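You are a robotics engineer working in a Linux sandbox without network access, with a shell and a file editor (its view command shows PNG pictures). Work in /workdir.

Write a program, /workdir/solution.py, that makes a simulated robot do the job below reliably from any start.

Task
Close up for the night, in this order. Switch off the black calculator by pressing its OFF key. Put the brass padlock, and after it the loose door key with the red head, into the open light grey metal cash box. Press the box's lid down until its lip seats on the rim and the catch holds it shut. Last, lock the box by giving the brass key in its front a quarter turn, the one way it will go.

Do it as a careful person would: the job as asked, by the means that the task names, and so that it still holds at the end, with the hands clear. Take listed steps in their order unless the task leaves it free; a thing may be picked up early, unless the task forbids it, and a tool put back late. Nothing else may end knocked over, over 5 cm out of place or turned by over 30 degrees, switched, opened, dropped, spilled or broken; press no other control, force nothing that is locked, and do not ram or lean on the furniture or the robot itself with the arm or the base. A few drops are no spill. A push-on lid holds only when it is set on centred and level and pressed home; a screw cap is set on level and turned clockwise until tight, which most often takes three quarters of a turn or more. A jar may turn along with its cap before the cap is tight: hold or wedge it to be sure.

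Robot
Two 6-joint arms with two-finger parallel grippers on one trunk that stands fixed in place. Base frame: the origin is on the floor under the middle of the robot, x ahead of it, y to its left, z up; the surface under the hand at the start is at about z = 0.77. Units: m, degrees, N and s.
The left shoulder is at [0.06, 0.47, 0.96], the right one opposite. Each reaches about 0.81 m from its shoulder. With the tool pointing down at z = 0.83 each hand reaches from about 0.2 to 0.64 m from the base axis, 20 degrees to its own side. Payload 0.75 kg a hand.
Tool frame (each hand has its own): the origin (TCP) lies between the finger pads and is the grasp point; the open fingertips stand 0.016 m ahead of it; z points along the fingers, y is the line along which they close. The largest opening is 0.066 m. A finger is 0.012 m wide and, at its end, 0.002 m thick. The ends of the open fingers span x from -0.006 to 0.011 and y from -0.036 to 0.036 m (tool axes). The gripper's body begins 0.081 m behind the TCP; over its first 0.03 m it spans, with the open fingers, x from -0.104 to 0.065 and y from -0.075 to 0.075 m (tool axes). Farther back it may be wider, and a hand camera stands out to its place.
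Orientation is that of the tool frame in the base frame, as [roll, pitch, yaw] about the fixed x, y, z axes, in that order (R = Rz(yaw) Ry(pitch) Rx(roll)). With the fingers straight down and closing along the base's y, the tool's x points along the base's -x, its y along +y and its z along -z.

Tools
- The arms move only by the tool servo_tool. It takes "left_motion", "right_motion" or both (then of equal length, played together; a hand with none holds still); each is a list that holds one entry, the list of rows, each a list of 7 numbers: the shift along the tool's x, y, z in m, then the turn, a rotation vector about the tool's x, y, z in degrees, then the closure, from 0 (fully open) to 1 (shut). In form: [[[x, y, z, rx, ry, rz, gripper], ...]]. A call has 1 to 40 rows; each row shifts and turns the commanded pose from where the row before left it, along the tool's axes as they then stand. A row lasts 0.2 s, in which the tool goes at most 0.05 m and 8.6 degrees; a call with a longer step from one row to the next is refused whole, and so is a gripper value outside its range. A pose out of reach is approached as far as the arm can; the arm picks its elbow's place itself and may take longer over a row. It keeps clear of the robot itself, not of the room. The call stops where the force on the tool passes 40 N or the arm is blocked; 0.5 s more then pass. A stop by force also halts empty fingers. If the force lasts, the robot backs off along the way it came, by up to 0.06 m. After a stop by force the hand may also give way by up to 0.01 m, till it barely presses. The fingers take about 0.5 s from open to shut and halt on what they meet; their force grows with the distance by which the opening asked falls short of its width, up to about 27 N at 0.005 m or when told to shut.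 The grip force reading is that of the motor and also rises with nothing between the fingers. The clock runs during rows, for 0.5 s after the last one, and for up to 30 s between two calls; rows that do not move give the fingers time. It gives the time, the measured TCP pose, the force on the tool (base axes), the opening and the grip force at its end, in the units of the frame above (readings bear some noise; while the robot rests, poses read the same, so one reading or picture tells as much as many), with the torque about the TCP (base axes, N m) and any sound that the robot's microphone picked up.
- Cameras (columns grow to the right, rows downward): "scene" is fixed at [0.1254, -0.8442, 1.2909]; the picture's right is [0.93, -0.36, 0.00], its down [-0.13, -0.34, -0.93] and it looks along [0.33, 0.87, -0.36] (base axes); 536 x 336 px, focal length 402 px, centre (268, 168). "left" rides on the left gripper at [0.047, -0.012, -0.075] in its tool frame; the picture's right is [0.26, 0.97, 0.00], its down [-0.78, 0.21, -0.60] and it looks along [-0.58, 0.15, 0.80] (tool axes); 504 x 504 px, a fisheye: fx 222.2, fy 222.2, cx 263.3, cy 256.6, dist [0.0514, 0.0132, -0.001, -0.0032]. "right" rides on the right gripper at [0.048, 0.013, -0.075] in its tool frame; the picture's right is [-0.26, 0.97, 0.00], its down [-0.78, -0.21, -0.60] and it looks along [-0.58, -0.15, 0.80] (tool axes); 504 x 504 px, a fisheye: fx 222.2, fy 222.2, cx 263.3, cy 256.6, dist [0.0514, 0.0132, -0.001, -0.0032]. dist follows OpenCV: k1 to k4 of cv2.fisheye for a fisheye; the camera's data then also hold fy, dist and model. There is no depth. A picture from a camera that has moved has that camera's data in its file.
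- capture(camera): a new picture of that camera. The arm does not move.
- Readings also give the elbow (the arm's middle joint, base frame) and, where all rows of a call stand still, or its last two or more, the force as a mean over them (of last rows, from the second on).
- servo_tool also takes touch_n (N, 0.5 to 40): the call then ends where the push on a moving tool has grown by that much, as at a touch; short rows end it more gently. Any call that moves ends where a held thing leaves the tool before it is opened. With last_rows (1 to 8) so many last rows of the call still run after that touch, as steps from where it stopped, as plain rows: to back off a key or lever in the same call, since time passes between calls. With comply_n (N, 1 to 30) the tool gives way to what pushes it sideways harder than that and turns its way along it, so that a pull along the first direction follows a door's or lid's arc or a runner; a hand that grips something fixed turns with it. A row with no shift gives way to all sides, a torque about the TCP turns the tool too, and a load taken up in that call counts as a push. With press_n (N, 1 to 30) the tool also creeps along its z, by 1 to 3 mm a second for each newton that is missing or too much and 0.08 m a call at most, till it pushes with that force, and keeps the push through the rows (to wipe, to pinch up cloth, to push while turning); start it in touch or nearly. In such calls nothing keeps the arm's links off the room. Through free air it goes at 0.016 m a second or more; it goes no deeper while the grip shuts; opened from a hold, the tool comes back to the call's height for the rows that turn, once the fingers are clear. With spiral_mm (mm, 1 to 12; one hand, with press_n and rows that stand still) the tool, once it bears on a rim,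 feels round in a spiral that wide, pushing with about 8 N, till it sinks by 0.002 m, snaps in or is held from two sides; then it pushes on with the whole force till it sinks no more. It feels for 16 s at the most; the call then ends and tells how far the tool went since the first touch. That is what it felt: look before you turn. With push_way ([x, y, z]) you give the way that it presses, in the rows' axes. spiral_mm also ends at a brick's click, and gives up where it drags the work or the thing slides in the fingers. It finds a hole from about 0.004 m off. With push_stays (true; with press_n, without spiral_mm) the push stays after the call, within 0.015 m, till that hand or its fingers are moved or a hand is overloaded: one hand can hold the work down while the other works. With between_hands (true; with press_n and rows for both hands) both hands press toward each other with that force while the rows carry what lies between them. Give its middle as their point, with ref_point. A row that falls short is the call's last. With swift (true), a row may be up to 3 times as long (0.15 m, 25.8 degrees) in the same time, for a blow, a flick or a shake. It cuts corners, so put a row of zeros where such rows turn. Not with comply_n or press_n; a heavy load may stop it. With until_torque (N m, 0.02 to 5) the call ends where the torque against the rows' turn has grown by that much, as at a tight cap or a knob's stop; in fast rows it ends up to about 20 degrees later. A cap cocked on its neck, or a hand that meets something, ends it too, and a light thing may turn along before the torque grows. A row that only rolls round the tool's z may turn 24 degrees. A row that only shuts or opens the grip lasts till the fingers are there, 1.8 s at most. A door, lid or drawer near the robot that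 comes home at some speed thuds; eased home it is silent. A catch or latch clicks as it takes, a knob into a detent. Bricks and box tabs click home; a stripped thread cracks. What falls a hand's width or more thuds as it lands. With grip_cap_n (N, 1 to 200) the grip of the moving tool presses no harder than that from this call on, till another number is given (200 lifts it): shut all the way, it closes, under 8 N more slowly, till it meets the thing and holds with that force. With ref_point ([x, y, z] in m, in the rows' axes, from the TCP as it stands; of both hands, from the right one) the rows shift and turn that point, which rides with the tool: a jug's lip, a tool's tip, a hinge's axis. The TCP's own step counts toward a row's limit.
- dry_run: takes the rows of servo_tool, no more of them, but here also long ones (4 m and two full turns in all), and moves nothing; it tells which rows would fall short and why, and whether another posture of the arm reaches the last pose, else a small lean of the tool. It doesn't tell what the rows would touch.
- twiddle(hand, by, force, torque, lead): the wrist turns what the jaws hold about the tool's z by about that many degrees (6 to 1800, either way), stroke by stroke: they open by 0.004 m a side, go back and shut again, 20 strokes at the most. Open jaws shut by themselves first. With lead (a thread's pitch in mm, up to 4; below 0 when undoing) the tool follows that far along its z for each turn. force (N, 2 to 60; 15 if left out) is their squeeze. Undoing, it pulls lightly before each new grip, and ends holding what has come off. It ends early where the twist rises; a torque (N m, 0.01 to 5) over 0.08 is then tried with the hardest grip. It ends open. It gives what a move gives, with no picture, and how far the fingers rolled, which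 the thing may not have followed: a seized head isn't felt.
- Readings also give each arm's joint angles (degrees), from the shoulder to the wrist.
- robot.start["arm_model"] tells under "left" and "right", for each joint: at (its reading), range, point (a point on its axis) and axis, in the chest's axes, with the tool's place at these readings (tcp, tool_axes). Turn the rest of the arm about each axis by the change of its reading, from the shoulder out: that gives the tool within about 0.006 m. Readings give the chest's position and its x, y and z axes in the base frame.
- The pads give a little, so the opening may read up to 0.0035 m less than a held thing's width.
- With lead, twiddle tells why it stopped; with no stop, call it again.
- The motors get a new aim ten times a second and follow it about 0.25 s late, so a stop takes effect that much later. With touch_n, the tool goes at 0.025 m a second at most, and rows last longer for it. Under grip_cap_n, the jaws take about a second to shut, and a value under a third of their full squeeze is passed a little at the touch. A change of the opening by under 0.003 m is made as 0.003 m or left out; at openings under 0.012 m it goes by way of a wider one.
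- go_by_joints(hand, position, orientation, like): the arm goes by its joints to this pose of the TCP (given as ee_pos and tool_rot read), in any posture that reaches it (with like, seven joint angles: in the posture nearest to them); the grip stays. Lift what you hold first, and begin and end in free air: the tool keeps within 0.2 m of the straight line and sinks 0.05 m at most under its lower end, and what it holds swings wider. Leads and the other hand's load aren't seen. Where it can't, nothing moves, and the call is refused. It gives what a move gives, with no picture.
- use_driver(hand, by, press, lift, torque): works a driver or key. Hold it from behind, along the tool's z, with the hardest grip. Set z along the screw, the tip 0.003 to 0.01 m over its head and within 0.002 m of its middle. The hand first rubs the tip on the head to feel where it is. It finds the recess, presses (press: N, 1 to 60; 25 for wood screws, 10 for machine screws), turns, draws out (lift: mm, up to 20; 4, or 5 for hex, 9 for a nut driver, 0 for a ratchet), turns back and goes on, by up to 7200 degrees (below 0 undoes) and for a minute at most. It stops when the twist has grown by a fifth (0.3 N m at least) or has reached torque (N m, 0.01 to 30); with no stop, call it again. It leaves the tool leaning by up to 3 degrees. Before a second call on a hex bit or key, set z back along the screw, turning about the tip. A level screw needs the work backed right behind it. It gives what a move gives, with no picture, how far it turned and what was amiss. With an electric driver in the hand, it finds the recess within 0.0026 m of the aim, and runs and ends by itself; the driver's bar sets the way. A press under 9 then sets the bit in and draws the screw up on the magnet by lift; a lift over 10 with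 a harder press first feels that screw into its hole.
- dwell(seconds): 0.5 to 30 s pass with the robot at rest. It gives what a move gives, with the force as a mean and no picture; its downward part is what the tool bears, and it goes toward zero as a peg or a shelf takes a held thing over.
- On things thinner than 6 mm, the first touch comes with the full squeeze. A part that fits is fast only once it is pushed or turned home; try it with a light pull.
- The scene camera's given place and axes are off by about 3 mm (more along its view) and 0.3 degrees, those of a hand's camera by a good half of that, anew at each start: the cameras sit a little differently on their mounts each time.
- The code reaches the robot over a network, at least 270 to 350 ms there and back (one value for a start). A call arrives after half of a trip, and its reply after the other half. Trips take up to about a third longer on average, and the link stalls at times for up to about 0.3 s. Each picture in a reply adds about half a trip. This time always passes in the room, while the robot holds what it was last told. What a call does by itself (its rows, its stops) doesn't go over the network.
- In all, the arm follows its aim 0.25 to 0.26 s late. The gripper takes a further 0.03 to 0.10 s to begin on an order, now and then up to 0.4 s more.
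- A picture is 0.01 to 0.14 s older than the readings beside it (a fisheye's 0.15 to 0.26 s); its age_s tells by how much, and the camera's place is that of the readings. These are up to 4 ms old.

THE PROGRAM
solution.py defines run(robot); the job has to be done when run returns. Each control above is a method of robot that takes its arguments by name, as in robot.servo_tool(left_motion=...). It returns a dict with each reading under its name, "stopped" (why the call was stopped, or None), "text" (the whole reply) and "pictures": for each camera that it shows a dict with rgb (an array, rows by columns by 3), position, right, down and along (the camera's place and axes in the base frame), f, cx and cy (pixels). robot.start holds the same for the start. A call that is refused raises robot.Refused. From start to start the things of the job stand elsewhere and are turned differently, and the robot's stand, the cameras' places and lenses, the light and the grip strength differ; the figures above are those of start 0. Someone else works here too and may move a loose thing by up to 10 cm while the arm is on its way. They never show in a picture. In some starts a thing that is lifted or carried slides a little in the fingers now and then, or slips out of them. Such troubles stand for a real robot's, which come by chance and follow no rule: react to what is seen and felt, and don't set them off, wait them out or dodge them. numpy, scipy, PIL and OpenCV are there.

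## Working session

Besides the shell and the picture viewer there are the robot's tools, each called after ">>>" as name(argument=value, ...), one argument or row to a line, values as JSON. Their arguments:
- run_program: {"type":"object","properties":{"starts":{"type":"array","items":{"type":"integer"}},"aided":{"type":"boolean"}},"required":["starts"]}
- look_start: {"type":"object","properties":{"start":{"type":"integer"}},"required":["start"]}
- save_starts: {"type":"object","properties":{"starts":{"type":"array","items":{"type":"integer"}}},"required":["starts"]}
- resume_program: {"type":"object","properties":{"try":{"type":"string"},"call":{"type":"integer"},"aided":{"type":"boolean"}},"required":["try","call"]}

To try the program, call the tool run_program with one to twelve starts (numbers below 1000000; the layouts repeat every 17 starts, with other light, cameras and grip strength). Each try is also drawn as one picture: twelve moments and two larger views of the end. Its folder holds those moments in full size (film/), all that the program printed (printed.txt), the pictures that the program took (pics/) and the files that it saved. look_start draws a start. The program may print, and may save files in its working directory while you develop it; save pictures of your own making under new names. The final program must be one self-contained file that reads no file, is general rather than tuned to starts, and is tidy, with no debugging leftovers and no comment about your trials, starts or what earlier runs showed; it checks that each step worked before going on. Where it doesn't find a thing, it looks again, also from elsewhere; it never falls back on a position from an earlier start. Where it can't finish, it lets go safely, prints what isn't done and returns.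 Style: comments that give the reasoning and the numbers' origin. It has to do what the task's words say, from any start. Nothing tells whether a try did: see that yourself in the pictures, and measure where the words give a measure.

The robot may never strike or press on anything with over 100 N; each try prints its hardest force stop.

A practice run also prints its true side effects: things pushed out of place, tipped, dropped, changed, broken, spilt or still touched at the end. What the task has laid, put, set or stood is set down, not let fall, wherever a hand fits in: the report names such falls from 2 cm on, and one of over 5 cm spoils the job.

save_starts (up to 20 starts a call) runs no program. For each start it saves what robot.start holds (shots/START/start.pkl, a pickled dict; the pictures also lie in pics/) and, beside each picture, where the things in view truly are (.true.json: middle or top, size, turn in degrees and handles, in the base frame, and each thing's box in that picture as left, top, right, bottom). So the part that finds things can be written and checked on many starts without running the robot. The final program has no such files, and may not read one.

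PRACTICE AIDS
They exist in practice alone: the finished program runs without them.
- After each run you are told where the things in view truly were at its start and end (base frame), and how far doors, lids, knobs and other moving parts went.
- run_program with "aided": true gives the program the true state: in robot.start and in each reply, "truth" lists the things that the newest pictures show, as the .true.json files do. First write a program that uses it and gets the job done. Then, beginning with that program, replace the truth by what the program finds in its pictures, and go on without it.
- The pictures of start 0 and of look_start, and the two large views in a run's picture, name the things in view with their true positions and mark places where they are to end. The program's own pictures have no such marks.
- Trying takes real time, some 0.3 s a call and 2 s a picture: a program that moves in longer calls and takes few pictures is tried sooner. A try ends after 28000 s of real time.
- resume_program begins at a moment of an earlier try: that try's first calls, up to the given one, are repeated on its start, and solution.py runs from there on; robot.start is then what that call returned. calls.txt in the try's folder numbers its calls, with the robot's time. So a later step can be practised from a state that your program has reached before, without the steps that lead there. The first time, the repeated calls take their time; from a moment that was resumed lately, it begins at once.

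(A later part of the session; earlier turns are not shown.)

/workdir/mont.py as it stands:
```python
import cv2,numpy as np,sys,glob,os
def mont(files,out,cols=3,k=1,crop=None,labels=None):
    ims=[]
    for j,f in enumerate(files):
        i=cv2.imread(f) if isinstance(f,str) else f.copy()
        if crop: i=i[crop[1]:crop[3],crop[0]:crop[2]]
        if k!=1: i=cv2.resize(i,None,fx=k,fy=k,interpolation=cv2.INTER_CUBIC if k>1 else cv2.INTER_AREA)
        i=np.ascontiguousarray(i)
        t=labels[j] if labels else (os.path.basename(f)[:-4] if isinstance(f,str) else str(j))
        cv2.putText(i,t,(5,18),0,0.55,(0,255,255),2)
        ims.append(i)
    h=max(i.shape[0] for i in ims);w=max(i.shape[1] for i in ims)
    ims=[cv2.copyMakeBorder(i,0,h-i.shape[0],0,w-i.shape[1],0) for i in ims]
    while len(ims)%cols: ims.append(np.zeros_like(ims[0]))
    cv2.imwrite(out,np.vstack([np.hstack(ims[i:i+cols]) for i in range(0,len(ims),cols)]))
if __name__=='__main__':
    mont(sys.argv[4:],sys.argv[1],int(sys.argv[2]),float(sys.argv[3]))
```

```bash
cd /workdir; cat src/20_arm.py
```

```text
# --------------------------------------------------------------------- arms

class Arm:
    """One arm. Poses given to it and by it are true ones, corrected by the calibration."""

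    REACH = 0.593       # shoulder to wrist; the links make 0.606, where the arm is singular

    def __init__(self, robot, side):
        self.robot, self.side, start = robot, side, robot.start
        chest = Pose(start["chest position"], square_up(np.transpose(start["chest axes"])))
        self.chain = Chain(start["arm_model"][side], chest)
        self.errors = np.zeros(12)
        self.opening, self.aim, self.lead, self.clicks = OPEN, None, np.zeros(6), 0
        self._take(start)

    def _take(self, reply):
        roll, pitch, yaw = reply[self.side + "_tool_rot"]
        self.read = Pose(reply[self.side + "_ee_pos"],
                         turn(Z, yaw) @ turn(Y, pitch) @ turn(X, roll))
        self.q = np.radians(reply[self.side + "_joint angles"])[JOINTS]
        self.gap = reply[self.side + "_finger_gap"]
        self.stopped = reply.get("stopped")
        self.clicks += "click" in str(reply.get("heard"))

    @property
    def pose(self):
        true, read = self.chain.forward(self.q + self.errors[:6])[0], self.chain.forward(self.q)[0]
        return true @ read.inverse() @ self.read

    def look(self):
        """A picture, taken once the hand has stood still for longer than a picture's age."""
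        self._take(self.robot.dwell(seconds=0.5))
        return View(self.robot.capture(camera=self.side)["pictures"][self.side], self)

    def joints_for(self, pose):
        """True joint angles for a pose, elbow up and forearm unflipped; None if out of reach."""
        out = self.stretch(pose)
        if np.linalg.norm(out) > self.REACH:
            return None
        q = np.radians([heading(out) * np.sign(self.chain.axes[0, 2]), 30, 70, 0, 60, 0])
        seed, axes, _ = self.chain.forward(q)
        x = seed.R.T @ pose.R[:, 0]
        q[5] = np.arctan2(x[1], x[0]) * np.sign(axes[5] @ seed.R[:, 2])
        q = self.chain.inverse(pose, q)
        if q is None:
            return None
        q = np.radians(wrap(np.degrees(q)))
        low, high = self.chain.limits.T + self.errors[:6]
        margin = np.radians(4)
        fits = np.all((q > low + margin) & (q < high - margin))
        return q if fits and q[4] > np.radians(10) and abs(q[3]) < np.radians(120) else None

    def bearing(self, point):
        return heading(point - self.chain.shoulder)

    def stretch(self, pose):
        """From the shoulder to the wrist."""
        return pose.at([0, 0, -WRIST]) - self.chain.shoulder

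    def leaning(self, point, twist=0, offset=(0, 0, 0), least=0):
        """The pose that brings `offset` (tool axes) to a point: fingers down, camera towards
        the shoulder but for `twist`, then leant away from the shoulder as far as reach needs."""
        across = unit(np.cross(np.asarray(point) - self.chain.shoulder, Z))
        upright = turn(Z, self.bearing(point) + twist) @ DOWN
        for lean in range(least, 66, 2):
            R = turn(across, lean) @ upright
            pose = Pose(point - R @ offset, R)
            if np.linalg.norm(self.stretch(pose)) < self.REACH - 0.006:
                break
        return pose

    def raised(self, pose, by):
        """A pose lifted, and drawn towards the shoulder if that takes it out of reach."""
        pose = pose.shifted([0, 0, by])
        out = self.stretch(pose)
        reach = np.sqrt(max((self.REACH - 0.001) ** 2 - out[2] ** 2, 0))
        return pose.shifted(-max(np.linalg.norm(out[:2]) - reach, 0) * unit(out * [1, 1, 0]))

    def path(self, q, targets, step):
        """True joint angles through the targets: straight in position, turning by the joints."""
        for target in targets:
            start, goal = q, self.joints_for(target)
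            if goal is None:
                raise Failed(f"the {self.side} arm cannot take the pose at {target.p.round(2)}")
            between = [self.chain.forward(start + s * (goal - start))[0]
                       for s in np.linspace(0, 1, 7)]
            swing = sum(np.linalg.norm(rotvec(a.R.T @ b.R)) for a, b in zip(between, between[1:]))
            here = between[0].p
            count = int(max(np.linalg.norm(target.p - here) / step, np.degrees(swing) / 6)) + 1
            for s in np.arange(1, count + 1) / count:
                guess = start + s * (goal - start)
                q = self.chain.inverse(Pose(here + s * (target.p - here),
                                            self.chain.forward(guess)[0].R), guess)
                q = guess if q is None else q
                yield q

    def _command(self, q, change):
        """The pose to command for the readings q, when the joints get there by `change`.

        A joint sags by 2.5 degrees for each metre of its lever, and moves only once its command
        leads by its friction. The lead is put in at once, or a reversing hand would go astray.
        """
        tool, axes, points = self.chain.forward(q)
        lever = np.cross(axes, tool.at([0, 0, -WRIST / 2]) - points)[:, 2]
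        friction = np.radians([0.1, 0.25 + 1.6 * abs(lever[1]), 0.45, 0.1, 0.28, 0.2])
        self.lead = np.clip(self.lead + 10 * change / friction, -1, 1)
        return self.chain.forward(q + np.radians(2.5) * lever + self.lead * friction)[0]

    def _play(self, rows):
        closure = float(np.clip(1 - self.opening / OPEN, 0, 1))
        rows = [[float(x) for x in row] + [closure] for row in rows]
        for first in range(0, len(rows), 40):
            self._take(self.robot.servo_tool(**{self.side + "_motion": [rows[first:first + 40]]}))
            if self.stopped:
                self.aim, self.lead = None, np.zeros(6)     # the command was taken back
                break

    def move(self, *targets, step=0.03, pushing=False):
        """One pass through the targets, `step` metres a row.

        The next move makes up for what this one misses, unless this one is `pushing`: then
        the next starts from this one's aim, so that no force builds up against a thing.
        """
        q = self.q if self.aim is None else self.aim
        last, rows = self._command(q, 0), []
        for true in self.path(q + self.errors[:6], targets, step):
            command = self._command(true - self.errors[:6], true - self.errors[:6] - q)
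            shift = last.inverse() @ command
            # A row may go 0.05 m and 8.6 degrees at most.
            parts = int(max(np.linalg.norm(shift.p) / 0.048,
                            np.degrees(np.linalg.norm(rotvec(shift.R))) / 8.4)) + 1
            spin = rotvec(shift.R) / parts
            rows += [[*(rot(-k * spin) @ shift.p / parts), *np.degrees(spin)] for k in range(parts)]
            q, last = true - self.errors[:6], command
        self.aim = q if pushing else None
        self._play(rows)

    def miss(self, target):
        """How far the TCP is from a target; a degree counts as a millimetre."""
        here = self.pose
        return max(np.linalg.norm(target.p - here.p),
                   0.001 * np.degrees(np.linalg.norm(rotvec(target.R @ here.R.T))))

    def go(self, *targets, within=0.005, step=0.03):
        """Move through free air, then add what is missing till the last target is met."""
        self.move(*targets, step=step)
        for _ in range(5):
            if self.miss(targets[-1]) < within:
                return
            if self.stopped and self.miss(targets[-1]) > 0.03:
                break
            self.move(targets[-1], step=step)
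        if self.miss(targets[-1]) > within + 0.01:
            raise Failed(f"the {self.side} hand is held up on its way to {targets[-1].p.round(2)}")

    def lower(self, target, give, beyond=0.008):
        """Feel straight down to a target and up to `beyond` past it; the height over it reached.

        The force reading is mostly friction, but the height is exact. So the hand sinks in
        small steps till something clicks or it stays behind by `give`, each millimetre of
        which presses with 0.5 to 1.5 N.
        """
        aim = height = self.pose.p[2] - target.p[2]
        clicks = self.clicks
        while height - aim < give and height > -beyond and self.clicks == clicks:
            before, aim = height, aim - 0.003
            self.move(target.shifted([0, 0, aim]), pushing=True)
            height = self.pose.p[2] - target.p[2]
            if self.stopped:
                break
            if before - height > 0.0015:        # still free
                self.aim, aim = None, height
        return height

    def grip(self, opening):
        """Set the opening with the arm at rest; the opening that results."""
        self.opening = opening
        self._play([[0] * 6] * 2)
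        return self.gap
```

```bash
cd /workdir; cat src/30_things.py
```

```text
# -------------------------------------------------------------------- things

def colours(rgb):
    """Brightness, and the shares by which red exceeds green and green exceeds blue.

    As (red, yellow): lace (0.02, 0.03) with brown (0.13, 0.08), wood (0.16, 0.07),
    brass (0.13, 0.15 or more), the key's head (0.28, 0.03). Colour casts add up to 0.02.
    """
    total = rgb.sum(-1) + 20
    return total / 3, (rgb[..., 0] - rgb[..., 1]) / total, (rgb[..., 1] - rgb[..., 2]) / total


def ramp(value, low, high):
    return np.clip((value - low) / (high - low), 0, 1)


def brass(rgb):
    _, red, yellow = colours(rgb)
    return ramp(yellow - red / 2, 0.03, 0.07)


def steel(rgb, seen):
    """Steel is dark without being brown, which nothing on the lace or the wood is."""
    light, red, yellow = colours(rgb)
    return ramp(light / np.percentile(light[seen], 90) + 3 * (red + yellow), 0.85, 0.5)


def inside(x, y, x_range, y_range):
    return (x > x_range[0]) & (x < x_range[1]) & (y > y_range[0]) & (y < y_range[1])


class Thing:
    """A thing that is found by matching its top with a drawing of it.

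    `features` turns a picture into layers, and `drawing` gives the same layers for points
    x, y (mm, in the thing's frame), with a mask of the points that count. `top` is the height
    of the drawn face over what the thing lies on, `radius` the drawing's, `middle` the place
    to look at, and `likeness` the least correlation that counts as the thing.
    """

    middle = np.zeros(3)

    def _drawn(self, yaw, step):
        half = np.arange(-round(self.radius / step), round(self.radius / step) + 1) * step * 1000
        c, s = np.cos(np.radians(yaw)), np.sin(np.radians(yaw))
        a, b = np.meshgrid(half, half, indexing="ij")
        layers, mask = self.drawing(c * a + s * b, c * b - s * a)
        return [blur(layer, 0.8) for layer in layers], mask.astype(np.float32)

    def _scores(self, layers, seen, yaw, step):
        """Correlation with the drawing at each place, over the points that can be seen."""
        def total(image, kernel):
            return cv2.filter2D(image, -1, kernel, borderType=cv2.BORDER_CONSTANT)

        drawn, mask = self._drawn(yaw, step)
        count = np.maximum(total(seen, mask), 1)
        both = 0
        here = total(seen * sum(layer ** 2 for layer in layers), mask)
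        there = total(seen, mask * sum(layer ** 2 for layer in drawn))
        for layer, wanted in zip(layers, drawn):
            a, b = total(seen * layer, mask), total(seen, mask * wanted)
            both = both + total(seen * layer, mask * wanted) - a * b / count
            here, there = here - a * a / count, there - b * b / count
        # A faint likeness is noise, and a small part in view proves little.
        share = np.clip(there / there.max(), 0, 1) * count / mask.sum()
        score = both / np.sqrt(np.maximum(here, there / 3) * there + 1e-3 * count)
        return np.nan_to_num(score) * ramp(share, 0.1, 0.4)

    def _best(self, view, grid, yaws):
        rgb, seen = view.sample(grid.points)
        seen &= view.pixel_size(grid.points) < 0.004
        if seen.sum() < 100:
            return 0.0, grid.frame
        layers = [blur(layer, 0.8) for layer in self.features(rgb, seen)]
        with np.errstate(invalid="ignore", divide="ignore"):
            scores = np.array([self._scores(layers, seen.astype(np.float32), yaw, grid.step)
                               for yaw in yaws])
        k, row, column = np.unravel_index(scores.argmax(), scores.shape)
        return scores.max(), flat_pose(*grid.point(row, column), yaws[k])

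    def match(self, view, floor, near=None, within=0.12):
        """The best likeness in a view and the pose for it: anywhere, or around a point."""
        z = floor + self.top
        if near is None:
            grid = table_grid(z, 0.0025)
        else:
            span = np.array([-1, 1]) * (within + self.radius)
            grid = Grid(flat_pose(near[0], near[1], z, 0), span, span, 0.002)
        return self.refine(view, self._best(view, grid, np.arange(-180, 180, 10))[1])

    def refine(self, view, pose):
        span = np.array([-1, 1]) * self.radius * 1.15
        grid = Grid(flat_pose(*pose.p, 0), span, span, max(0.0006, self.radius / 130))
        return self._best(view, grid, pose.yaw + np.arange(-9, 10, 1.5))


class Calculator(Thing):
    """Its origin is the top of the OFF key: the corner key next to the display's end."""

    name, top, radius, likeness = "calculator", 0.018, 0.125, 0.62
    middle = np.array([0.042, 0.005, 0])

    def features(self, rgb, seen):
        light, red, _ = colours(rgb)
        return [np.log(light), 5 * red]

    def drawing(self, x, y):
        # Five keys along x and four along y, measured from above: 18 by 15.5, 21.2 and 20.8 apart.
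        along, across = np.round(x / 21.2), np.round(y / 20.8)
        keys = (inside(along, across, (-1, 5), (-1, 4))
                & inside(x - 21.2 * along, y - 20.8 * across, (-9, 9), (-7.7, 7.7)))
        brown = keys & ((along == 0) | ((along == 1) & (across < 2)))
        display = inside(x, y, (14, 92), (-45, -25))
        light = np.select([brown, keys | display], [115, 175], 60)
        red = np.select([brown, keys, display], [0.08, 0.02, -0.02], 0.01)
        return [np.log(light), 5 * red], inside(x, y, (-14, 97), (-54, 70))

    def is_off(self, view, pose):
        """True if the middle of the display is in view and blank; a digit is half as bright."""
        rgb, seen = view.sample(Grid(pose, (0.028, 0.082), (-0.038, -0.030), 0.0005).points)
        light = blur(rgb.sum(-1), 2)
        return seen.all() and np.percentile(light, 2) > 0.8 * np.median(light)


class Loose(Thing):
    """A thing to pick up: across its `width` (along y), the fingers tilted `most_tilt` at most."""

    def outline(self):
        return edges((*self.extent, 0), (*self.extent, -self.top))


class Padlock(Loose):
    """Its origin is the middle of the brass body; x points away from the shackle."""

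    name, top, radius, likeness = "padlock", 0.014, 0.056, 0.8
    width, most_tilt = 0.040, 30
    extent = ((-0.045, 0.0175), (-0.02, 0.02))

    def features(self, rgb, seen):
        return [brass(rgb), 0.6 * steel(rgb, seen)]

    def drawing(self, x, y):
        body = inside(x, y, (-17.5, 17.5), (-20, 20))
        shackle = (x < -17.5) & (np.abs(np.hypot(np.minimum(x + 31, 0), y) - 10.5) < 3.5)
        return [body, 0.6 * shackle], inside(x, y, (-48, 28), (-30, 30))


class DoorKey(Loose):
    """Its origin is the middle of the red head; x points away from the blade."""

    name, top, radius, likeness = "door key", 0.0025, 0.05, 0.8
    width, most_tilt = 0.022, 0     # so thin an edge wants the fingertips' whole edge
    extent = ((-0.039, 0.011), (-0.011, 0.011))

    def features(self, rgb, seen):
        _, red, yellow = colours(rgb)
        return [ramp(red - 2 * yellow, 0.05, 0.15), 0.6 * steel(rgb, seen)]

    def drawing(self, x, y):
        head = (x ** 4 + y ** 4 < 11.3 ** 4) & (np.hypot(x - 3, y) > 3.5)
        blade = inside(x, y, (-38, -11), (-4, 4))
        return [head, 0.6 * blade], inside(x, y, (-44, 21), (-21, 21))


def grey(rgb):
    _, red, yellow = colours(rgb)
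    return ramp(red + yellow, 0.16, 0.03)


class Rim(Thing):
    """The outline of the cash box; x points from the key to the hinge."""

    top, radius = 0.054, 0.195

    def features(self, rgb, seen):
        return [grey(rgb)]

    def drawing(self, x, y):
        return [inside(x, y, (-83, 83), (-123, 123))], inside(x, y, (-110, 50), (-146, 146))


class CashBox(Thing):
    """Known by the round, flat bow of its key, which is the origin; x points at the box."""

    name, top, radius, likeness = "cash box", 0.0345, 0.085, 0.8
    middle = np.array([0.05, 0, 0])

    def features(self, rgb, seen):
        return [0.3 * grey(rgb), brass(rgb)]

    def drawing(self, x, y):
        bow = (np.hypot(x, y) < 11.7) | inside(x, y, (0, 20), (-4, 4))
        lock = inside(x, y, (13, 30), (-12, 12))
        return [0.3 * (x > 21), bow], inside(x, y, (-22, 40), (-70, 70)) & ~lock

    def refine(self, view, pose):
        """The bow gives the place; the long rim gives the turn more exactly."""
        score, bow = super().refine(view, pose)
        _, rim = Rim().refine(view, self.body(bow).shifted([0, 0, Rim.top]))
        return score, Pose(bow.p, rim.R)

    def body(self, bow):
        """The box's own frame: on the table, under its middle."""
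        return Pose(bow.at([0.108, 0, -self.top]), bow.R)
```

```bash
cd /workdir; cat src/35_room.py src/40_job.py; cat whole.py; cat dev.py
```

```text
# ----------------------------------------------------------------- clearance

def edges(near, far):
    """Points along the edges of a block between two rectangles (x range, y range, z)."""
    corners = np.array([[[xs[i], ys[j], z] for i, j in ((0, 0), (0, 1), (1, 1), (1, 0))]
                        for xs, ys, z in (near, far)])
    ends = [(corners[0], corners[1]), (corners, np.roll(corners, 1, axis=1))]
    return np.vstack([np.linspace(a, b, 12).reshape(-1, 3) for a, b in ends])


def hand_outline(opening):
    """The hand's outline in tool axes, from the given sizes and from pictures of it."""
    finger = edges(((-0.003, 0.008), (0, 0.003), TIP), ((-0.030, 0.033), (0, 0.036), -0.075))
    finger = finger + [0, opening / 2, 0]
    blocks = [((-0.03, 0.03), (-0.075, 0.075), -0.081, -0.105),     # rail
              ((0.035, 0.065), (-0.035, 0.035), -0.070, -0.100),    # camera
              ((-0.118, -0.04), (-0.027, 0.027), -0.090, -0.147),   # bracket
              ((-0.045, 0.045), (-0.045, 0.045), -0.105, -0.220)]   # wrist
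    return np.vstack([finger, finger * [1, -1, 1]]
                     + [edges((xs, ys, a), (xs, ys, b)) for xs, ys, a, b in blocks])


def off_block(points, low, high):
    """Distance of points from a block; below zero inside it."""
    out = np.maximum(np.subtract(low, points), points - high)
    return np.linalg.norm(np.maximum(out, 0), axis=-1) + np.minimum(out.max(-1), 0)


def lid_frame(box, angle):
    """On the hinge; the lid lies along -x and stands open at 105 degrees."""
    return box @ Pose([0.086, 0, 0.056], turn(Y, angle))


def off_box(box, points):
    """Least distance of points from the walls and the lid of the open box."""
    local = box.local(points)
    walls = np.hypot(off_block(local[:, :2], (-0.081, -0.121), (0.081, 0.121)),
                     np.maximum(local[:, 2] - 0.055, 0))
    lid = off_block(lid_frame(box, 105).local(points), (-0.177, -0.126, 0), (0, 0.126, 0.045))
    key = off_block(local, (-0.12, -0.012, 0), (-0.083, 0.012, 0.04))
    return min(walls.min(), lid.min(), key.min())


# ------------------------------------------------------------------- the job

CORNER = np.array([0.008, 0, TIP])      # the lowest point of fingertips that lean
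TIPS = np.array([0.0025, 0, TIP])       # the middle of their edge
BOX_FLOOR, LID_TOP = 0.005, 0.086       # over the table
# Places of the TCP, with twist and lean, from which each hand's camera covers its side of the
# table. They differ in every joint, as the calibration needs, and clear the open lid.
OVERVIEW = {"left": [((0.35, 0.12, 1.05), 50, 0), ((0.42, 0.10, 1.06), 45, 30),
                     ((0.33, 0.02, 0.97), -10, 20), ((0.36, 0.04, 0.95), 95, 0)],
            "right": [((0.36, -0.25, 1.05), -35, 0), ((0.34, -0.30, 0.93), -10, 30),
                      ((0.42, -0.12, 1.00), -115, 0), ((0.47, -0.30, 0.95), 50, 0),
                      ((0.58, -0.27, 1.02), -20, 16)]}
REST = {"left": Pose([0.33, 0.36, 1.05], DOWN), "right": Pose([0.33, -0.36, 1.05], DOWN)}


class Job:
    """The right hand works the calculator and the loose things, the left one the box."""

    def __init__(self, robot):
        self.left, self.right = Arm(robot, "left"), Arm(robot, "right")
        self.calibration = Calibration([self.left, self.right])
        self.calculator, self.cash_box = Calculator(), CashBox()
        self.padlock, self.door_key = Padlock(), DoorKey()
        self.views = {}         # each arm's last overview
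        self.seen = {}          # where each thing was last seen
        self.stowed = []        # outlines of what lies in the box

    @property
    def table(self):
        return self.calibration.z

    @property
    def box(self):
        return self.cash_box.body(self.seen[self.cash_box])

    # Getting about

    def travel(self, arm, target, load=None, within=0.005):
        """Up, across and down, no higher than it takes to pass over the box and by its lid."""
        outline = hand_outline(max(arm.opening, arm.gap))
        outline = outline if load is None else np.vstack([outline, load])
        for height in (0.075, 0.11, 0.16, 0.24):
            way = [arm.raised(pose, max(self.table + height - pose.at(outline)[:, 2].min(), 0))
                   for pose in (arm.pose, target)]
            across = arm.path(arm.joints_for(way[0]), way[1:], 0.02)
            if self.cash_box not in self.seen or all(
                    off_box(self.box, arm.chain.forward(q)[0].at(outline)) > 0.012 for q in across):
                break
        arm.go(*way, target, within=within)

    def rest(self, arm):
        self.travel(arm, REST[arm.side], within=0.02)

    # Looking

    def overview(self, arm, shift=(0, 0, 0)):
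        self.views[arm] = []
        for point, twist, lean in OVERVIEW[arm.side]:
            arm.go(arm.leaning(np.add(point, shift), twist, least=lean), within=0.02)
            self.views[arm].append(arm.look())
        return self.views[arm]

    def look_at(self, arm, point, distance, twist=0):
        """A picture with the point straight ahead of the camera, where no finger hides it."""
        ahead = [0.047, 0, distance - 0.075]        # the camera's given place, and on from it
        self.travel(arm, arm.leaning(point, twist, ahead), within=0.015)
        return arm.look()

    def spot(self, thing, views, near=None):
        """Note a thing's pose if one of the views shows it."""
        score, pose = max((thing.match(view, self.table, near) for view in views),
                          key=lambda match: match[0])
        note(thing.name, score, pose.p, pose.yaw)
        if score >= thing.likeness:
            self.seen[thing] = pose
        return score >= thing.likeness

    def find(self, arm, thing, distance):
        """A close look at a thing, which may have been moved; its pose and the picture."""
        for shift in (None, (0, 0, 0), (-0.06, 0.06, 0.03), (-0.03, -0.08, 0.03)):
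            if shift is not None:
                self.rest(arm)
                if not self.spot(thing, self.overview(arm, shift)):
                    continue
            elif thing not in self.seen and not self.spot(thing, self.views[arm]):
                continue
            for farther, twist in ((0, 0), (0, 0), (0.08, -40)):
                expected = self.seen[thing]
                view = self.look_at(arm, expected.at(thing.middle), distance + farther, twist)
                if (self.spot(thing, [view], expected.p)
                        and np.linalg.norm(self.seen[thing].p - expected.p) < 0.035):
                    return self.seen[thing], view
        raise Failed(f"the {thing.name} is not to be found")

    def calibrate(self):
        for shift in ((0, 0, 0), (-0.05, -0.04, 0.02), (-0.03, 0.04, 0.04)):
            views = []
            for arm in (self.left, self.right):
                views += self.overview(arm, shift)
                arm.go(REST[arm.side], within=0.02)
            if self.calibration.fit(views):
                if not self.spot(self.cash_box, self.views[self.left]):
                    self.find(self.left, self.cash_box, 0.28)
                    self.rest(self.left)
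                return
        raise Failed("the hand cameras' pictures do not agree")

    # The calculator

    def switch_off(self):
        arm, calculator, presses = self.right, self.calculator, 0
        for _ in range(7):
            key, view = self.find(arm, calculator, 0.22)
            if presses and calculator.is_off(view, key):
                return
            if presses == 3:
                break
            # The next key is 3 mm away, so aim anew from just above, with the last picture.
            self.travel(arm, arm.leaning(key.p + 0.035 * Z, 0, CORNER))
            if (self.spot(calculator, [arm.look()], key.p)
                    and np.linalg.norm(self.seen[calculator].p - key.p) < 0.008):
                press = arm.leaning(self.seen[calculator].p, 0, CORNER)
                arm.opening, presses = 0, presses + 1
                arm.go(press.shifted(0.014 * Z), within=0.003, step=0.007)
                arm.lower(press, give=0.005 + 0.003 * presses)
                arm.move(arm.raised(press, 0.035), step=0.015)
                arm.opening = OPEN
        raise Failed("the calculator's display does not go blank")

    # The padlock and the door key

    def grasp(self, thing, pose, opening):
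        """The grasp, fingertips on the table, that keeps clear of the box. It is tilted as the
        hand will have to lean in the box, so that the thing comes to lie level there."""
        arm, options = self.right, []
        there = arm.leaning(self.box.at([0.02, -0.06, BOX_FLOOR]), 0, TIPS)
        wanted = min(np.degrees(np.arccos(-there.R[2, 2])), thing.most_tilt)
        for tilt in range(0, 31, 5):
            for yaw in (pose.yaw, pose.yaw + 180):
                R = turn(Z, yaw) @ turn(Y, -tilt) @ DOWN
                low = (R @ (CORNER - TIPS))[2]
                grasp = Pose(pose.p - R @ TIPS - (thing.top + low) * Z, R)
                if all(arm.joints_for(grasp.shifted(h * Z)) is not None for h in (-0.015, 0.04)):
                    room = off_box(self.box, grasp.at(hand_outline(opening)))
                    twist = abs(wrap(yaw - arm.bearing(pose.p)))
                    worth = min(room, 0.02) - abs(tilt - wanted) / 3000 - twist / 1e5
                    options.append((worth, room, grasp))
        if not options or max(options, key=lambda option: option[0])[1] < 0.003:
            raise Failed(f"the hand cannot get at the {thing.name}")
        return max(options, key=lambda option: option[0])[2]

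    def holds(self, thing):
        """The pads give, so a held thing reads up to 3.5 mm narrower than it is."""
        return -0.005 < self.right.gap - thing.width < 0.003

    def pick(self, thing):
        """Try to take a thing up; its outline in tool axes, or None."""
        arm, opening = self.right, thing.width + 0.02
        pose, _ = self.find(arm, thing, 0.18)
        grasp = self.grasp(thing, pose, opening)
        arm.opening = opening
        self.travel(arm, grasp.shifted((thing.top + 0.022) * Z), within=0.004)
        # It is still there, unless the picture shows otherwise; glare can hide brass, though.
        if self.spot(thing, [arm.look()], pose.p):
            moved = pose.inverse() @ self.seen[thing]
            if np.linalg.norm(moved.p) > 0.008 or abs(moved.yaw) > 15:
                arm.opening = OPEN
                return None
        height = arm.lower(grasp, give=0.005)
        note('touch', height)
        if height < 0.007:
            # On the table, not on the thing. They stay pressed to it, or they miss a thin key.
            grasp = grasp.shifted(height * Z)
            arm.grip(0)
            note('gap', arm.gap)
            if self.holds(thing):
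                load = arm.pose.shifted(-height * Z).local(pose.at(thing.outline()))
                arm.move(grasp.shifted(0.015 * Z), step=0.005)
                note('gap', arm.gap)
                if self.holds(thing):
                    return load
                arm.move(grasp.shifted(0.003 * Z), step=0.005)
            arm.grip(opening)
        arm.move(grasp.shifted(0.04 * Z), step=0.015)
        arm.opening = OPEN
        return None

    def berth(self, thing, load, x_range):
        """The pose for setting a load on the box's floor: clear of walls, lid and contents,
        and as level as can be, since the hand has to lean to reach over the wall."""
        arm, options = self.right, []
        outline = np.vstack([hand_outline(thing.width + 0.01), load])
        for x in np.arange(*x_range, 0.01):
            for y in np.arange(-0.07, 0.03, 0.01):
                point = self.box.at([x, y, BOX_FLOOR])
                for twist in range(-150, 151, 15):
                    pose = arm.leaning(point, twist, TIPS)
                    pose = pose.shifted((point[2] - pose.at(outline)[:, 2].min()) * Z)
                    points = pose.at(outline)
                    room = min([off_box(self.box, points)]
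                               + [off_block(frame.local(points), low, high).min()
                                  for frame, low, high in self.stowed])
                    drop = pose.at(load)[:, 2].mean() - point[2] - thing.top / 2
                    options.append((min(room, 0.015) - drop / 3 - abs(twist) / 1e5, room, drop, pose))
        for _, room, drop, pose in sorted(options, key=lambda option: -option[0]):
            if room > 0.004 and arm.joints_for(pose) is not None:
                note('berth', room, drop, self.box.local(pose.at(TIPS)), pose.R[:, 2])
                return pose
        raise Failed(f"the hand cannot set the {thing.name} down in the box")

    def set_down(self, thing, load, x_range):
        """Carry a held thing into the box and let go of it on the floor; False if it is lost."""
        arm, berth = self.right, self.berth(thing, load, x_range)
        try:
            self.travel(arm, arm.raised(berth, 0.07), load)
            arm.go(berth.shifted(0.015 * Z), within=0.004, step=0.012)
        except Failed:
            if self.holds(thing):
                raise
        held = self.holds(thing)
        note('gap', arm.gap)
        if held:
            height = arm.lower(berth, give=0.004)
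            note('touch', height, arm.gap)
            arm.move(berth.shifted(height * Z))
            arm.grip(thing.width + 0.008)
            arm.move(arm.raised(berth, 0.08), step=0.012)
        return held

    def in_box(self, thing):
        """Look into the box; True if the thing lies there."""
        for distance, twist in ((0.24, 0), (0.30, -50), (0.20, 40)):
            middle = self.box.at([0, -0.03, BOX_FLOOR])
            view = self.look_at(self.right, middle, distance, twist)
            score, pose = thing.match(view, self.table + BOX_FLOOR, middle, within=0.15)
            note('in box', score, self.box.local(pose.p))
            # Against the plain floor a lesser likeness will do.
            if score > thing.likeness - 0.15 and inside(*self.box.local(pose.p)[:2],
                                                        (-0.08, 0.08), (-0.12, 0.12)):
                self.stowed.append((pose, thing.outline().min(0), thing.outline().max(0)))
                return True
        return False

    def stow(self, thing, x_range):
        """Put a thing into the box, somewhere in x_range of the box's frame."""
        for _ in range(6):
            self.find(self.right, self.cash_box, 0.26)
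            load = self.pick(thing)
            if load is not None:
                self.set_down(thing, load, x_range)
                self.right.opening = OPEN
                if self.in_box(thing):
                    return
        raise Failed(f"the {thing.name} does not stay in the hand")

    # The lid

    def fork(self, angle):
        """The open fingers around the lid's left edge, the lower one at the lip of a lid that
        stands at this angle.

        An upright lid is met from in front, which saves reach. As it comes down the fingers dip
        to its top side, which keeps the hand off the table. They roll about the lip without
        sliding on it, or they would drag the light box along.
        """
        dip = np.interp(angle, [20, 58, 97], [-27, 0, 25])
        for dip in np.radians(dip + np.arange(0, 20, 2)):
            z = turn(Z, np.interp(angle, [20, 97], [10, 25])) @ [0, -np.cos(dip), np.sin(dip)]
            y = unit(z * z[2] - Z)
            R = np.c_[np.cross(y, z), y, z]
            depth = 0.02 + 0.06 * max(np.tan(dip), 0)   # so that both fingers overlap the lid
            pose = lid_frame(self.box, angle) @ Pose(
                [-0.135, 0.125, 0] - R @ [0, OPEN / 2, TIP - depth], R)
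            if self.left.joints_for(pose) is not None:
                break
        return pose

    def lower_lid(self):
        """One finger tips the lid over; the other catches it and lets it down onto the rim."""
        arm, first, last = self.left, self.fork(97), self.fork(8)
        self.travel(arm, Pose(first.at([0, 0, -0.07]), first.R), within=0.003)
        arm.go(first, within=0.004, step=0.012)
        arm.move(*[self.fork(angle) for angle in range(90, 15, -8)], step=0.008)
        arm.go(last, within=0.002, step=0.005)
        arm.move(last.shifted(self.box.R @ [0, 0.035, 0]), step=0.002)
        arm.move(last.shifted(self.box.R @ [0, 0.06, 0.08]))

    def press_lid(self, give):
        """Press the lid above its catch; how far its top then stands over that of a shut one."""
        arm = self.left
        press = arm.leaning(self.box.at([-0.062, 0, LID_TOP]), 0, CORNER, least=10)
        arm.opening = 0
        self.travel(arm, press.shifted(0.03 * Z))
        height = arm.lower(press, give)
        arm.move(arm.raised(press, 0.04), step=0.015)
        arm.opening = OPEN
        return height

    def shut_lid(self):
        self.rest(self.right)
        self.find(self.left, self.cash_box, 0.28)
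        self.lower_lid()
        note('clicks', self.left.clicks)
        self.find(self.left, self.cash_box, 0.28)
        note('lid', self.press_lid(0.012), self.left.clicks)

    # The lock

    def at_bow(self, roll, back=0.0):
        """The TCP at the bow's middle, pitched away from the box, rolled about the key's axis."""
        bow = self.seen[self.cash_box]
        pose = bow @ Pose(np.zeros(3), turn(X, roll) @ turn(Y, -32) @ DOWN)
        return Pose(pose.at([-0.001, 0, -back]), pose.R)

    def lock(self):
        arm = self.left
        self.find(arm, self.cash_box, 0.18)
        arm.opening = 0.04
        self.travel(arm, self.at_bow(0, 0.05))
        for _ in range(7):
            arm.go(self.at_bow(0), within=0.0015, step=0.01)
            gap = arm.grip(0)
            to_go = np.degrees(np.arcsin(np.clip((gap - 0.0025) / 0.021, 0, 1)))
            note('bow', gap, to_go, arm.clicks)
            stroke = min(to_go + 3, 20)
            arm.move(*[self.at_bow(-roll) for roll in np.linspace(0, stroke, 8)[1:]])
            note('turned', arm.gap, arm.miss(self.at_bow(-stroke)), arm.clicks)
            arm.grip(0.04)
            if to_go < 5:
                break
        arm.move(self.at_bow(0, 0.05), step=0.01)
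        arm.opening = OPEN


def run(robot):
    job = Job(robot)
    job.calibrate()
    job.switch_off()
    job.stow(job.padlock, (0.02, 0.045))
    job.stow(job.door_key, (-0.04, 0.045))
    job.shut_lid()
    job.lock()
    job.rest(job.left)
import sys,glob,pickle;sys.path.insert(0,'/workdir')
exec(''.join(open(f).read() for f in sorted(glob.glob('/workdir/src/*.py'))))
from devarm import Rec
np.set_printoptions(precision=4,suppress=True,linewidth=200)
REC=[];JOBS=[]
def note(*a): print(len(REC[0].log)-1,*[round(float(x),4) if isinstance(x,(float,np.floating)) else x for x in a])
_run=run;_init=Job.__init__
def init(s,r): _init(s,r);JOBS.append(s)
Job.__init__=init
def run(robot):
    robot=Rec(robot);REC[:]=[robot];JOBS.clear()
    try: _run(robot)
    finally:
        robot.save();j=JOBS[0];pickle.dump(([j.left.errors,j.right.errors],j.table),open('cal.pkl','wb'))
        for i,(n,k,o) in enumerate(robot.log):
            if o.get('stopped') or o.get('heard'): print('  call',i,o.get('heard'),(o.get('stopped') or '')[:150])
import sys,glob,pickle
exec(''.join(open(f).read() for f in sorted(glob.glob('/workdir/src/*.py'))))
from devarm import Rec
np.set_printoptions(precision=4,suppress=True,linewidth=200)
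def setup(robot,run):
    L=pickle.load(open('/workdir/runs/%s/log.pkl'%run,'rb'))
    robot.start={**L[0][2],**robot.start}
    for n,k,o in L[::-1]:
        pass
    l=Arm(robot,'left');r=Arm(robot,'right')
    (l.errors,r.errors),z=pickle.load(open('/workdir/runs/%s/cal.pkl'%run,'rb'))
    T={}
    for n,k,o in L:
        for t in o.get('truth') or []:
            if 'centre' in t: T.setdefault(t['name'],np.array(t['centre']))
    return l,r,z,T
def st(a,ref=0,off=(0,0,0),tag=''):
    o=a.reply
    print(tag,((a.pose.at(off)-ref)*1000).round(1),'F',o[a.side+'_ft_force'],'gap',a.gap,'t',o['clock'],o['stopped'] or '',{k:v for k,v in o.items() if not k.startswith(('left','right','chest','text','clock','stopped','truth','pictures'))} or '')
def wrap_run(main):
    def run(robot):
        robot=Rec(robot)
        try: main(robot)
        finally: robot.save()
    return run
def verbose(a,ref,off):
    m=Arm.move
    def mv(*t,**k):
        m(a,*t,**k);st(a,ref,off,'  aim %s'%((t[-1].at(off)-ref)*1000).round(1))
    a.move=mv
def note(*a): print(*[round(float(x),4) if isinstance(x,(float,np.floating)) else x for x in a])
def job_at(robot,run):
    L=pickle.load(open('/workdir/runs/%s/log.pkl'%run,'rb'))
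    robot.start={**L[0][2],**robot.start};robot.log[0]=('start',{},robot.start)
    j=Job(robot);c=pickle.load(open('/workdir/runs/%s/cal.pkl'%run,'rb'));pickle.dump(c,open('cal.pkl','wb'))
    (j.left.errors,j.right.errors),j.calibration.z=c
    return j
def tr(robot,*names,cam='left'):
    return [(t['centre'][:2],t.get('yaw',t.get('now')),t.get('tilt')) if t['name']=='cash box' else t['now'] for t in robot.capture(camera=cam)['truth'] if t['name'] in names and 'centre' in t]
```

```bash
cd /workdir; cat devarm.py; cat tr.py; cat off.py; ls runs; ls runs/011_start17; cat runs/011_start17/printed.txt | head -80
```

```text
import numpy as np, pickle, time
from scipy.spatial.transform import Rotation as Ro
np.set_printoptions(precision=4,suppress=True,linewidth=200)
DOWN=np.diag([-1.,1,-1])
def rz(a): return Ro.from_euler('z',a,degrees=True).as_matrix()
def ry(a): return Ro.from_euler('y',a,degrees=True).as_matrix()
def rx(a): return Ro.from_euler('x',a,degrees=True).as_matrix()
class Rec:
    def __init__(s,r): s.r=r;s.start=r.start;s.Refused=r.Refused;s.log=[('start',{},r.start)]
    def __getattr__(s,n):
        def f(**k):
            o=getattr(s.r,n)(**k);s.log.append((n,k,o));return o
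        return f
    def save(s): pickle.dump(s.log,open('log.pkl','wb'))
class Arm:
    def __init__(s,robot,h):
        s.r=robot;s.h=h;s.take(robot.start);s.g=0;s.sh=np.array([.06,.47 if h=='left' else -.47,.96]);s.v=False
    def take(s,o):
        s.o=o;s.p=np.array(o[s.h+'_ee_pos']);s.R=Ro.from_euler('xyz',o[s.h+'_tool_rot'],degrees=True).as_matrix()
    def go(s,p,R,g=None,step=0.03,**k):
        if g is not None: s.g=g
        p=np.array(p,float);rv=Ro.from_matrix(s.R.T@R).as_rotvec(degrees=True)
        n=int(max(1,np.ceil(np.linalg.norm(p-s.p)/step),np.ceil(np.linalg.norm(rv)/7)))
        rows=[];Rc=s.R.copy();dR=Ro.from_rotvec(rv/n,degrees=True).as_matrix()
        for i in range(n):
            rows.append([*(Rc.T@(p-s.p)/n),*(rv/n),s.g]);Rc=Rc@dR
        o=s.r.servo_tool(**{s.h+'_motion':[[list(map(float,r)) for r in rows]]},**k)
        s.take(o)
        if s.v or o['stopped']: print('go',p,'->',(s.p-p)*1000,Ro.from_matrix(s.R@R.T).as_rotvec(degrees=True).round(1),o['stopped'],o[s.h+'_ft_force'],o[s.h+'_finger_gap'],o['clock'])
        return o
    def lean(s,p,yaw=0,least=0):
        p=np.array(p);d=p-s.sh;hd=np.degrees(np.arctan2(d[1],d[0]))
        for t in range(least,80):
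            R=rz(hd)@ry(-t)@rz(yaw-hd)@DOWN
            if np.linalg.norm(p-.2*R[:,2]-s.sh)<.575: return R
    def snap(s,tag=''):
        return s.r.capture(camera=s.h)
"""python3 tr.py run first last side: calibrated tip path"""
from off import *
def trace(run,a,b,h,off=(.0025,0,.016)):
    L=pickle.load(open(run+'/log.pkl','rb'));A=FakeArm(L[0][2],h);e,z=pickle.load(open(run+'/cal.pkl','rb'));e=e[h=='right']
    for i in range(a,min(b+1,len(L))):
        n,k,o=L[i]
        if 'right_ee_pos' in o:
            A.take(o);P=A.chain.forward(A.q+e[:6])[0]@A.chain.forward(A.q)[0].inverse()@A.read
            print(i,n[:5],len(list(k.values())[0][0]) if n[0]=='s' else '',((P.at(off)-[0,0,z])*1000).round(1),'z',P.R[:,2].round(2),'y',P.R[:,1].round(2),'F',o[h+'_ft_force'],o[h+'_finger_gap'],o.get('heard') or '',(o.get('stopped') or '')[:80])
        elif o.get('truth'): print(i,[(t['name'],t['centre'],t.get('yaw',t.get('now'))) for t in o['truth'] if 'centre' in t and t['name'] in('cash box','door key','padlock','cash box key')])
if __name__=='__main__': trace('runs/'+sys.argv[1],int(sys.argv[2]),int(sys.argv[3]),sys.argv[4])
"""offline helpers"""
import glob,pickle,json,os,sys,time
exec(''.join(open(f).read() for f in sorted(glob.glob('/workdir/src/*.py'))))
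from mont import mont
np.set_printoptions(precision=4,suppress=True,linewidth=200)
class FakeArm:
    def __init__(s,st,h):
        s.side=h;s.chain=Chain(st['arm_model'][h],Pose(st['chest position'],square_up(np.transpose(st['chest axes']))));s.errors=np.zeros(12)
    def take(s,o):
        h=s.side;s.q=np.radians(o[h+'_joint angles'])[JOINTS];r,p,y=o[h+'_tool_rot'];s.read=Pose(o[h+'_ee_pos'],turn(Z,y)@turn(Y,p)@turn(X,r));s.gap=o[h+'_finger_gap']
def replay(run):
    L=pickle.load(open(run+'/log.pkl','rb'));A={h:FakeArm(L[0][2],h) for h in('left','right')};V=[]
    for i,(n,k,o) in enumerate(L):
        if 'right_ee_pos' in o:
            for a in A.values(): a.take(o)
        for h,d in o.get('pictures',{}).items():
            if h!='scene':
                v=View(d,A[h]);v.truth=o.get('truth');v.call=i;v.tool=A[h].read;V.append(v)
    return A,V,L
def bgr(x): return np.ascontiguousarray(np.clip(x,0,255).astype(np.uint8)[...,::-1])
def calibrated(run):
    A,V,L=replay(run);e,z=pickle.load(open(run+'/cal.pkl','rb'));A['left'].errors,A['right'].errors=e
    for v in V: v.update()
    return A,V,L,z
def ruler(g,img,every=.01):
    im=bgr(img)
    for k in np.arange(np.ceil(g.xs[0]/every),np.floor(g.xs[-1]/every)+1):
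        r=int(round((k*every-g.xs[0])/g.step));ov=im.copy();cv2.line(ov,(0,r),(im.shape[1],r),(0,255,0) if k else (0,0,255));im=cv2.addWeighted(im,.65,ov,.35,0);cv2.putText(im,'%d'%round(k*every*1000),(0,r),0,.35,(255,255,0))
    for k in np.arange(np.ceil(g.ys[0]/every),np.floor(g.ys[-1]/every)+1):
        c=int(round((k*every-g.ys[0])/g.step));ov=im.copy();cv2.line(ov,(c,0),(c,im.shape[0]),(0,255,0) if k else (0,0,255));im=cv2.addWeighted(im,.65,ov,.35,0);cv2.putText(im,'%d'%round(k*every*1000),(c,im.shape[0]-3),0,.35,(255,255,0))
    return im
def truths(L):
    T={}
    for n,k,o in L:
        for t in o.get('truth') or []:
            if 'centre' in t: T.setdefault(t['name'],t)
    return T
_cache={}
def data(s,run='008'):
    r='runs/%s_start%d'%(run,s);A,V,L,z=calibrated(r);return V[2:],truths(L),z
def note(*a): print(*a)
002_start9
003_start0
004_start16
004_start4
004_start7
005_start0
006_start0
007_start0
008_start17
008_start18
008_start19
008_start20
008_start21
008_start22
008_start23
008_start24
008_start25
009_start17
010_start17
011_start17
012_start17
013_start17
cal.pkl
calls.txt
film
film.png
log.pkl
pics
printed.txt
solution.py
29 cash box 0.9088 [0.3909 0.0703 0.8066] 0.0
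29 calculator 0.7783 [ 0.6661 -0.183   0.7901] 10.0
32 calculator 0.7897 [ 0.6676 -0.1825  0.7901] 8.5
35 calculator 0.7662 [ 0.6672 -0.1821  0.7901] 8.5
46 calculator 0.8102 [ 0.6667 -0.1826  0.7901] 8.5
49 cash box 0.8994 [0.3955 0.071  0.8066] -1.5
49 padlock 0.9342 [ 0.4161 -0.2683  0.7861] 111.5
52 padlock 0.9506 [ 0.4165 -0.2691  0.7861] 113.0
55 padlock 0.926 [ 0.4175 -0.2687  0.7861] 111.5
70 touch 0.0012
72 gap 0.0394
73 gap 0.0394
73 berth 0.015 0.0069 [ 0.03   -0.06    0.0152] [ 0.286   0.2892 -0.9135]
75 gap 0.0394
78 touch 0.0052 0.0394
84 in box 0.8211 [ 0.03   -0.0594  0.019 ]
87 cash box 0.8974 [0.3942 0.071  0.8066] -1.5
87 door key 0.9583 [ 0.4639 -0.1424  0.7746] -178.5
90 door key 0.973 [ 0.4668 -0.1409  0.7746] -178.5
93 door key 0.9556 [ 0.4669 -0.1408  0.7746] -177.0
103 touch 0.0013
105 gap 0.0
110 cash box 0.8945 [0.3942 0.071  0.8066] -1.5
113 door key 0.9729 [ 0.4696 -0.1407  0.7746] -177.0
116 door key 0.9578 [ 0.4691 -0.14    0.7746] -177.0
127 touch 0.0013
129 gap 0.0219
130 gap 0.0219
130 berth 0.0173 0.0062 [-0.02   -0.05    0.0133] [ 0.1799  0.2088 -0.9613]
132 gap 0.0218
141 touch -0.0033 0.0218
147 in box 0.9295 [-0.0208 -0.0499  0.0075]
151 cash box 0.902 [0.3929 0.0709 0.8066] -1.5
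159 clicks 1
162 cash box 0.9242 [0.3982 0.0796 0.8066] -8.5
180 lid -0.0017 1
183 cash box 0.9286 [0.3989 0.0763 0.8066] -8.5
186 bow 0.0214 64.1581 1
187 turned 0.0214 0.0016 1
190 bow 0.0208 60.6251 1
191 turned 0.0197 0.0016 1
195 bow 0.003 1.3643 1
196 turned 0.003 0.0015 1
  call 42 click 
  call 158 click 
```

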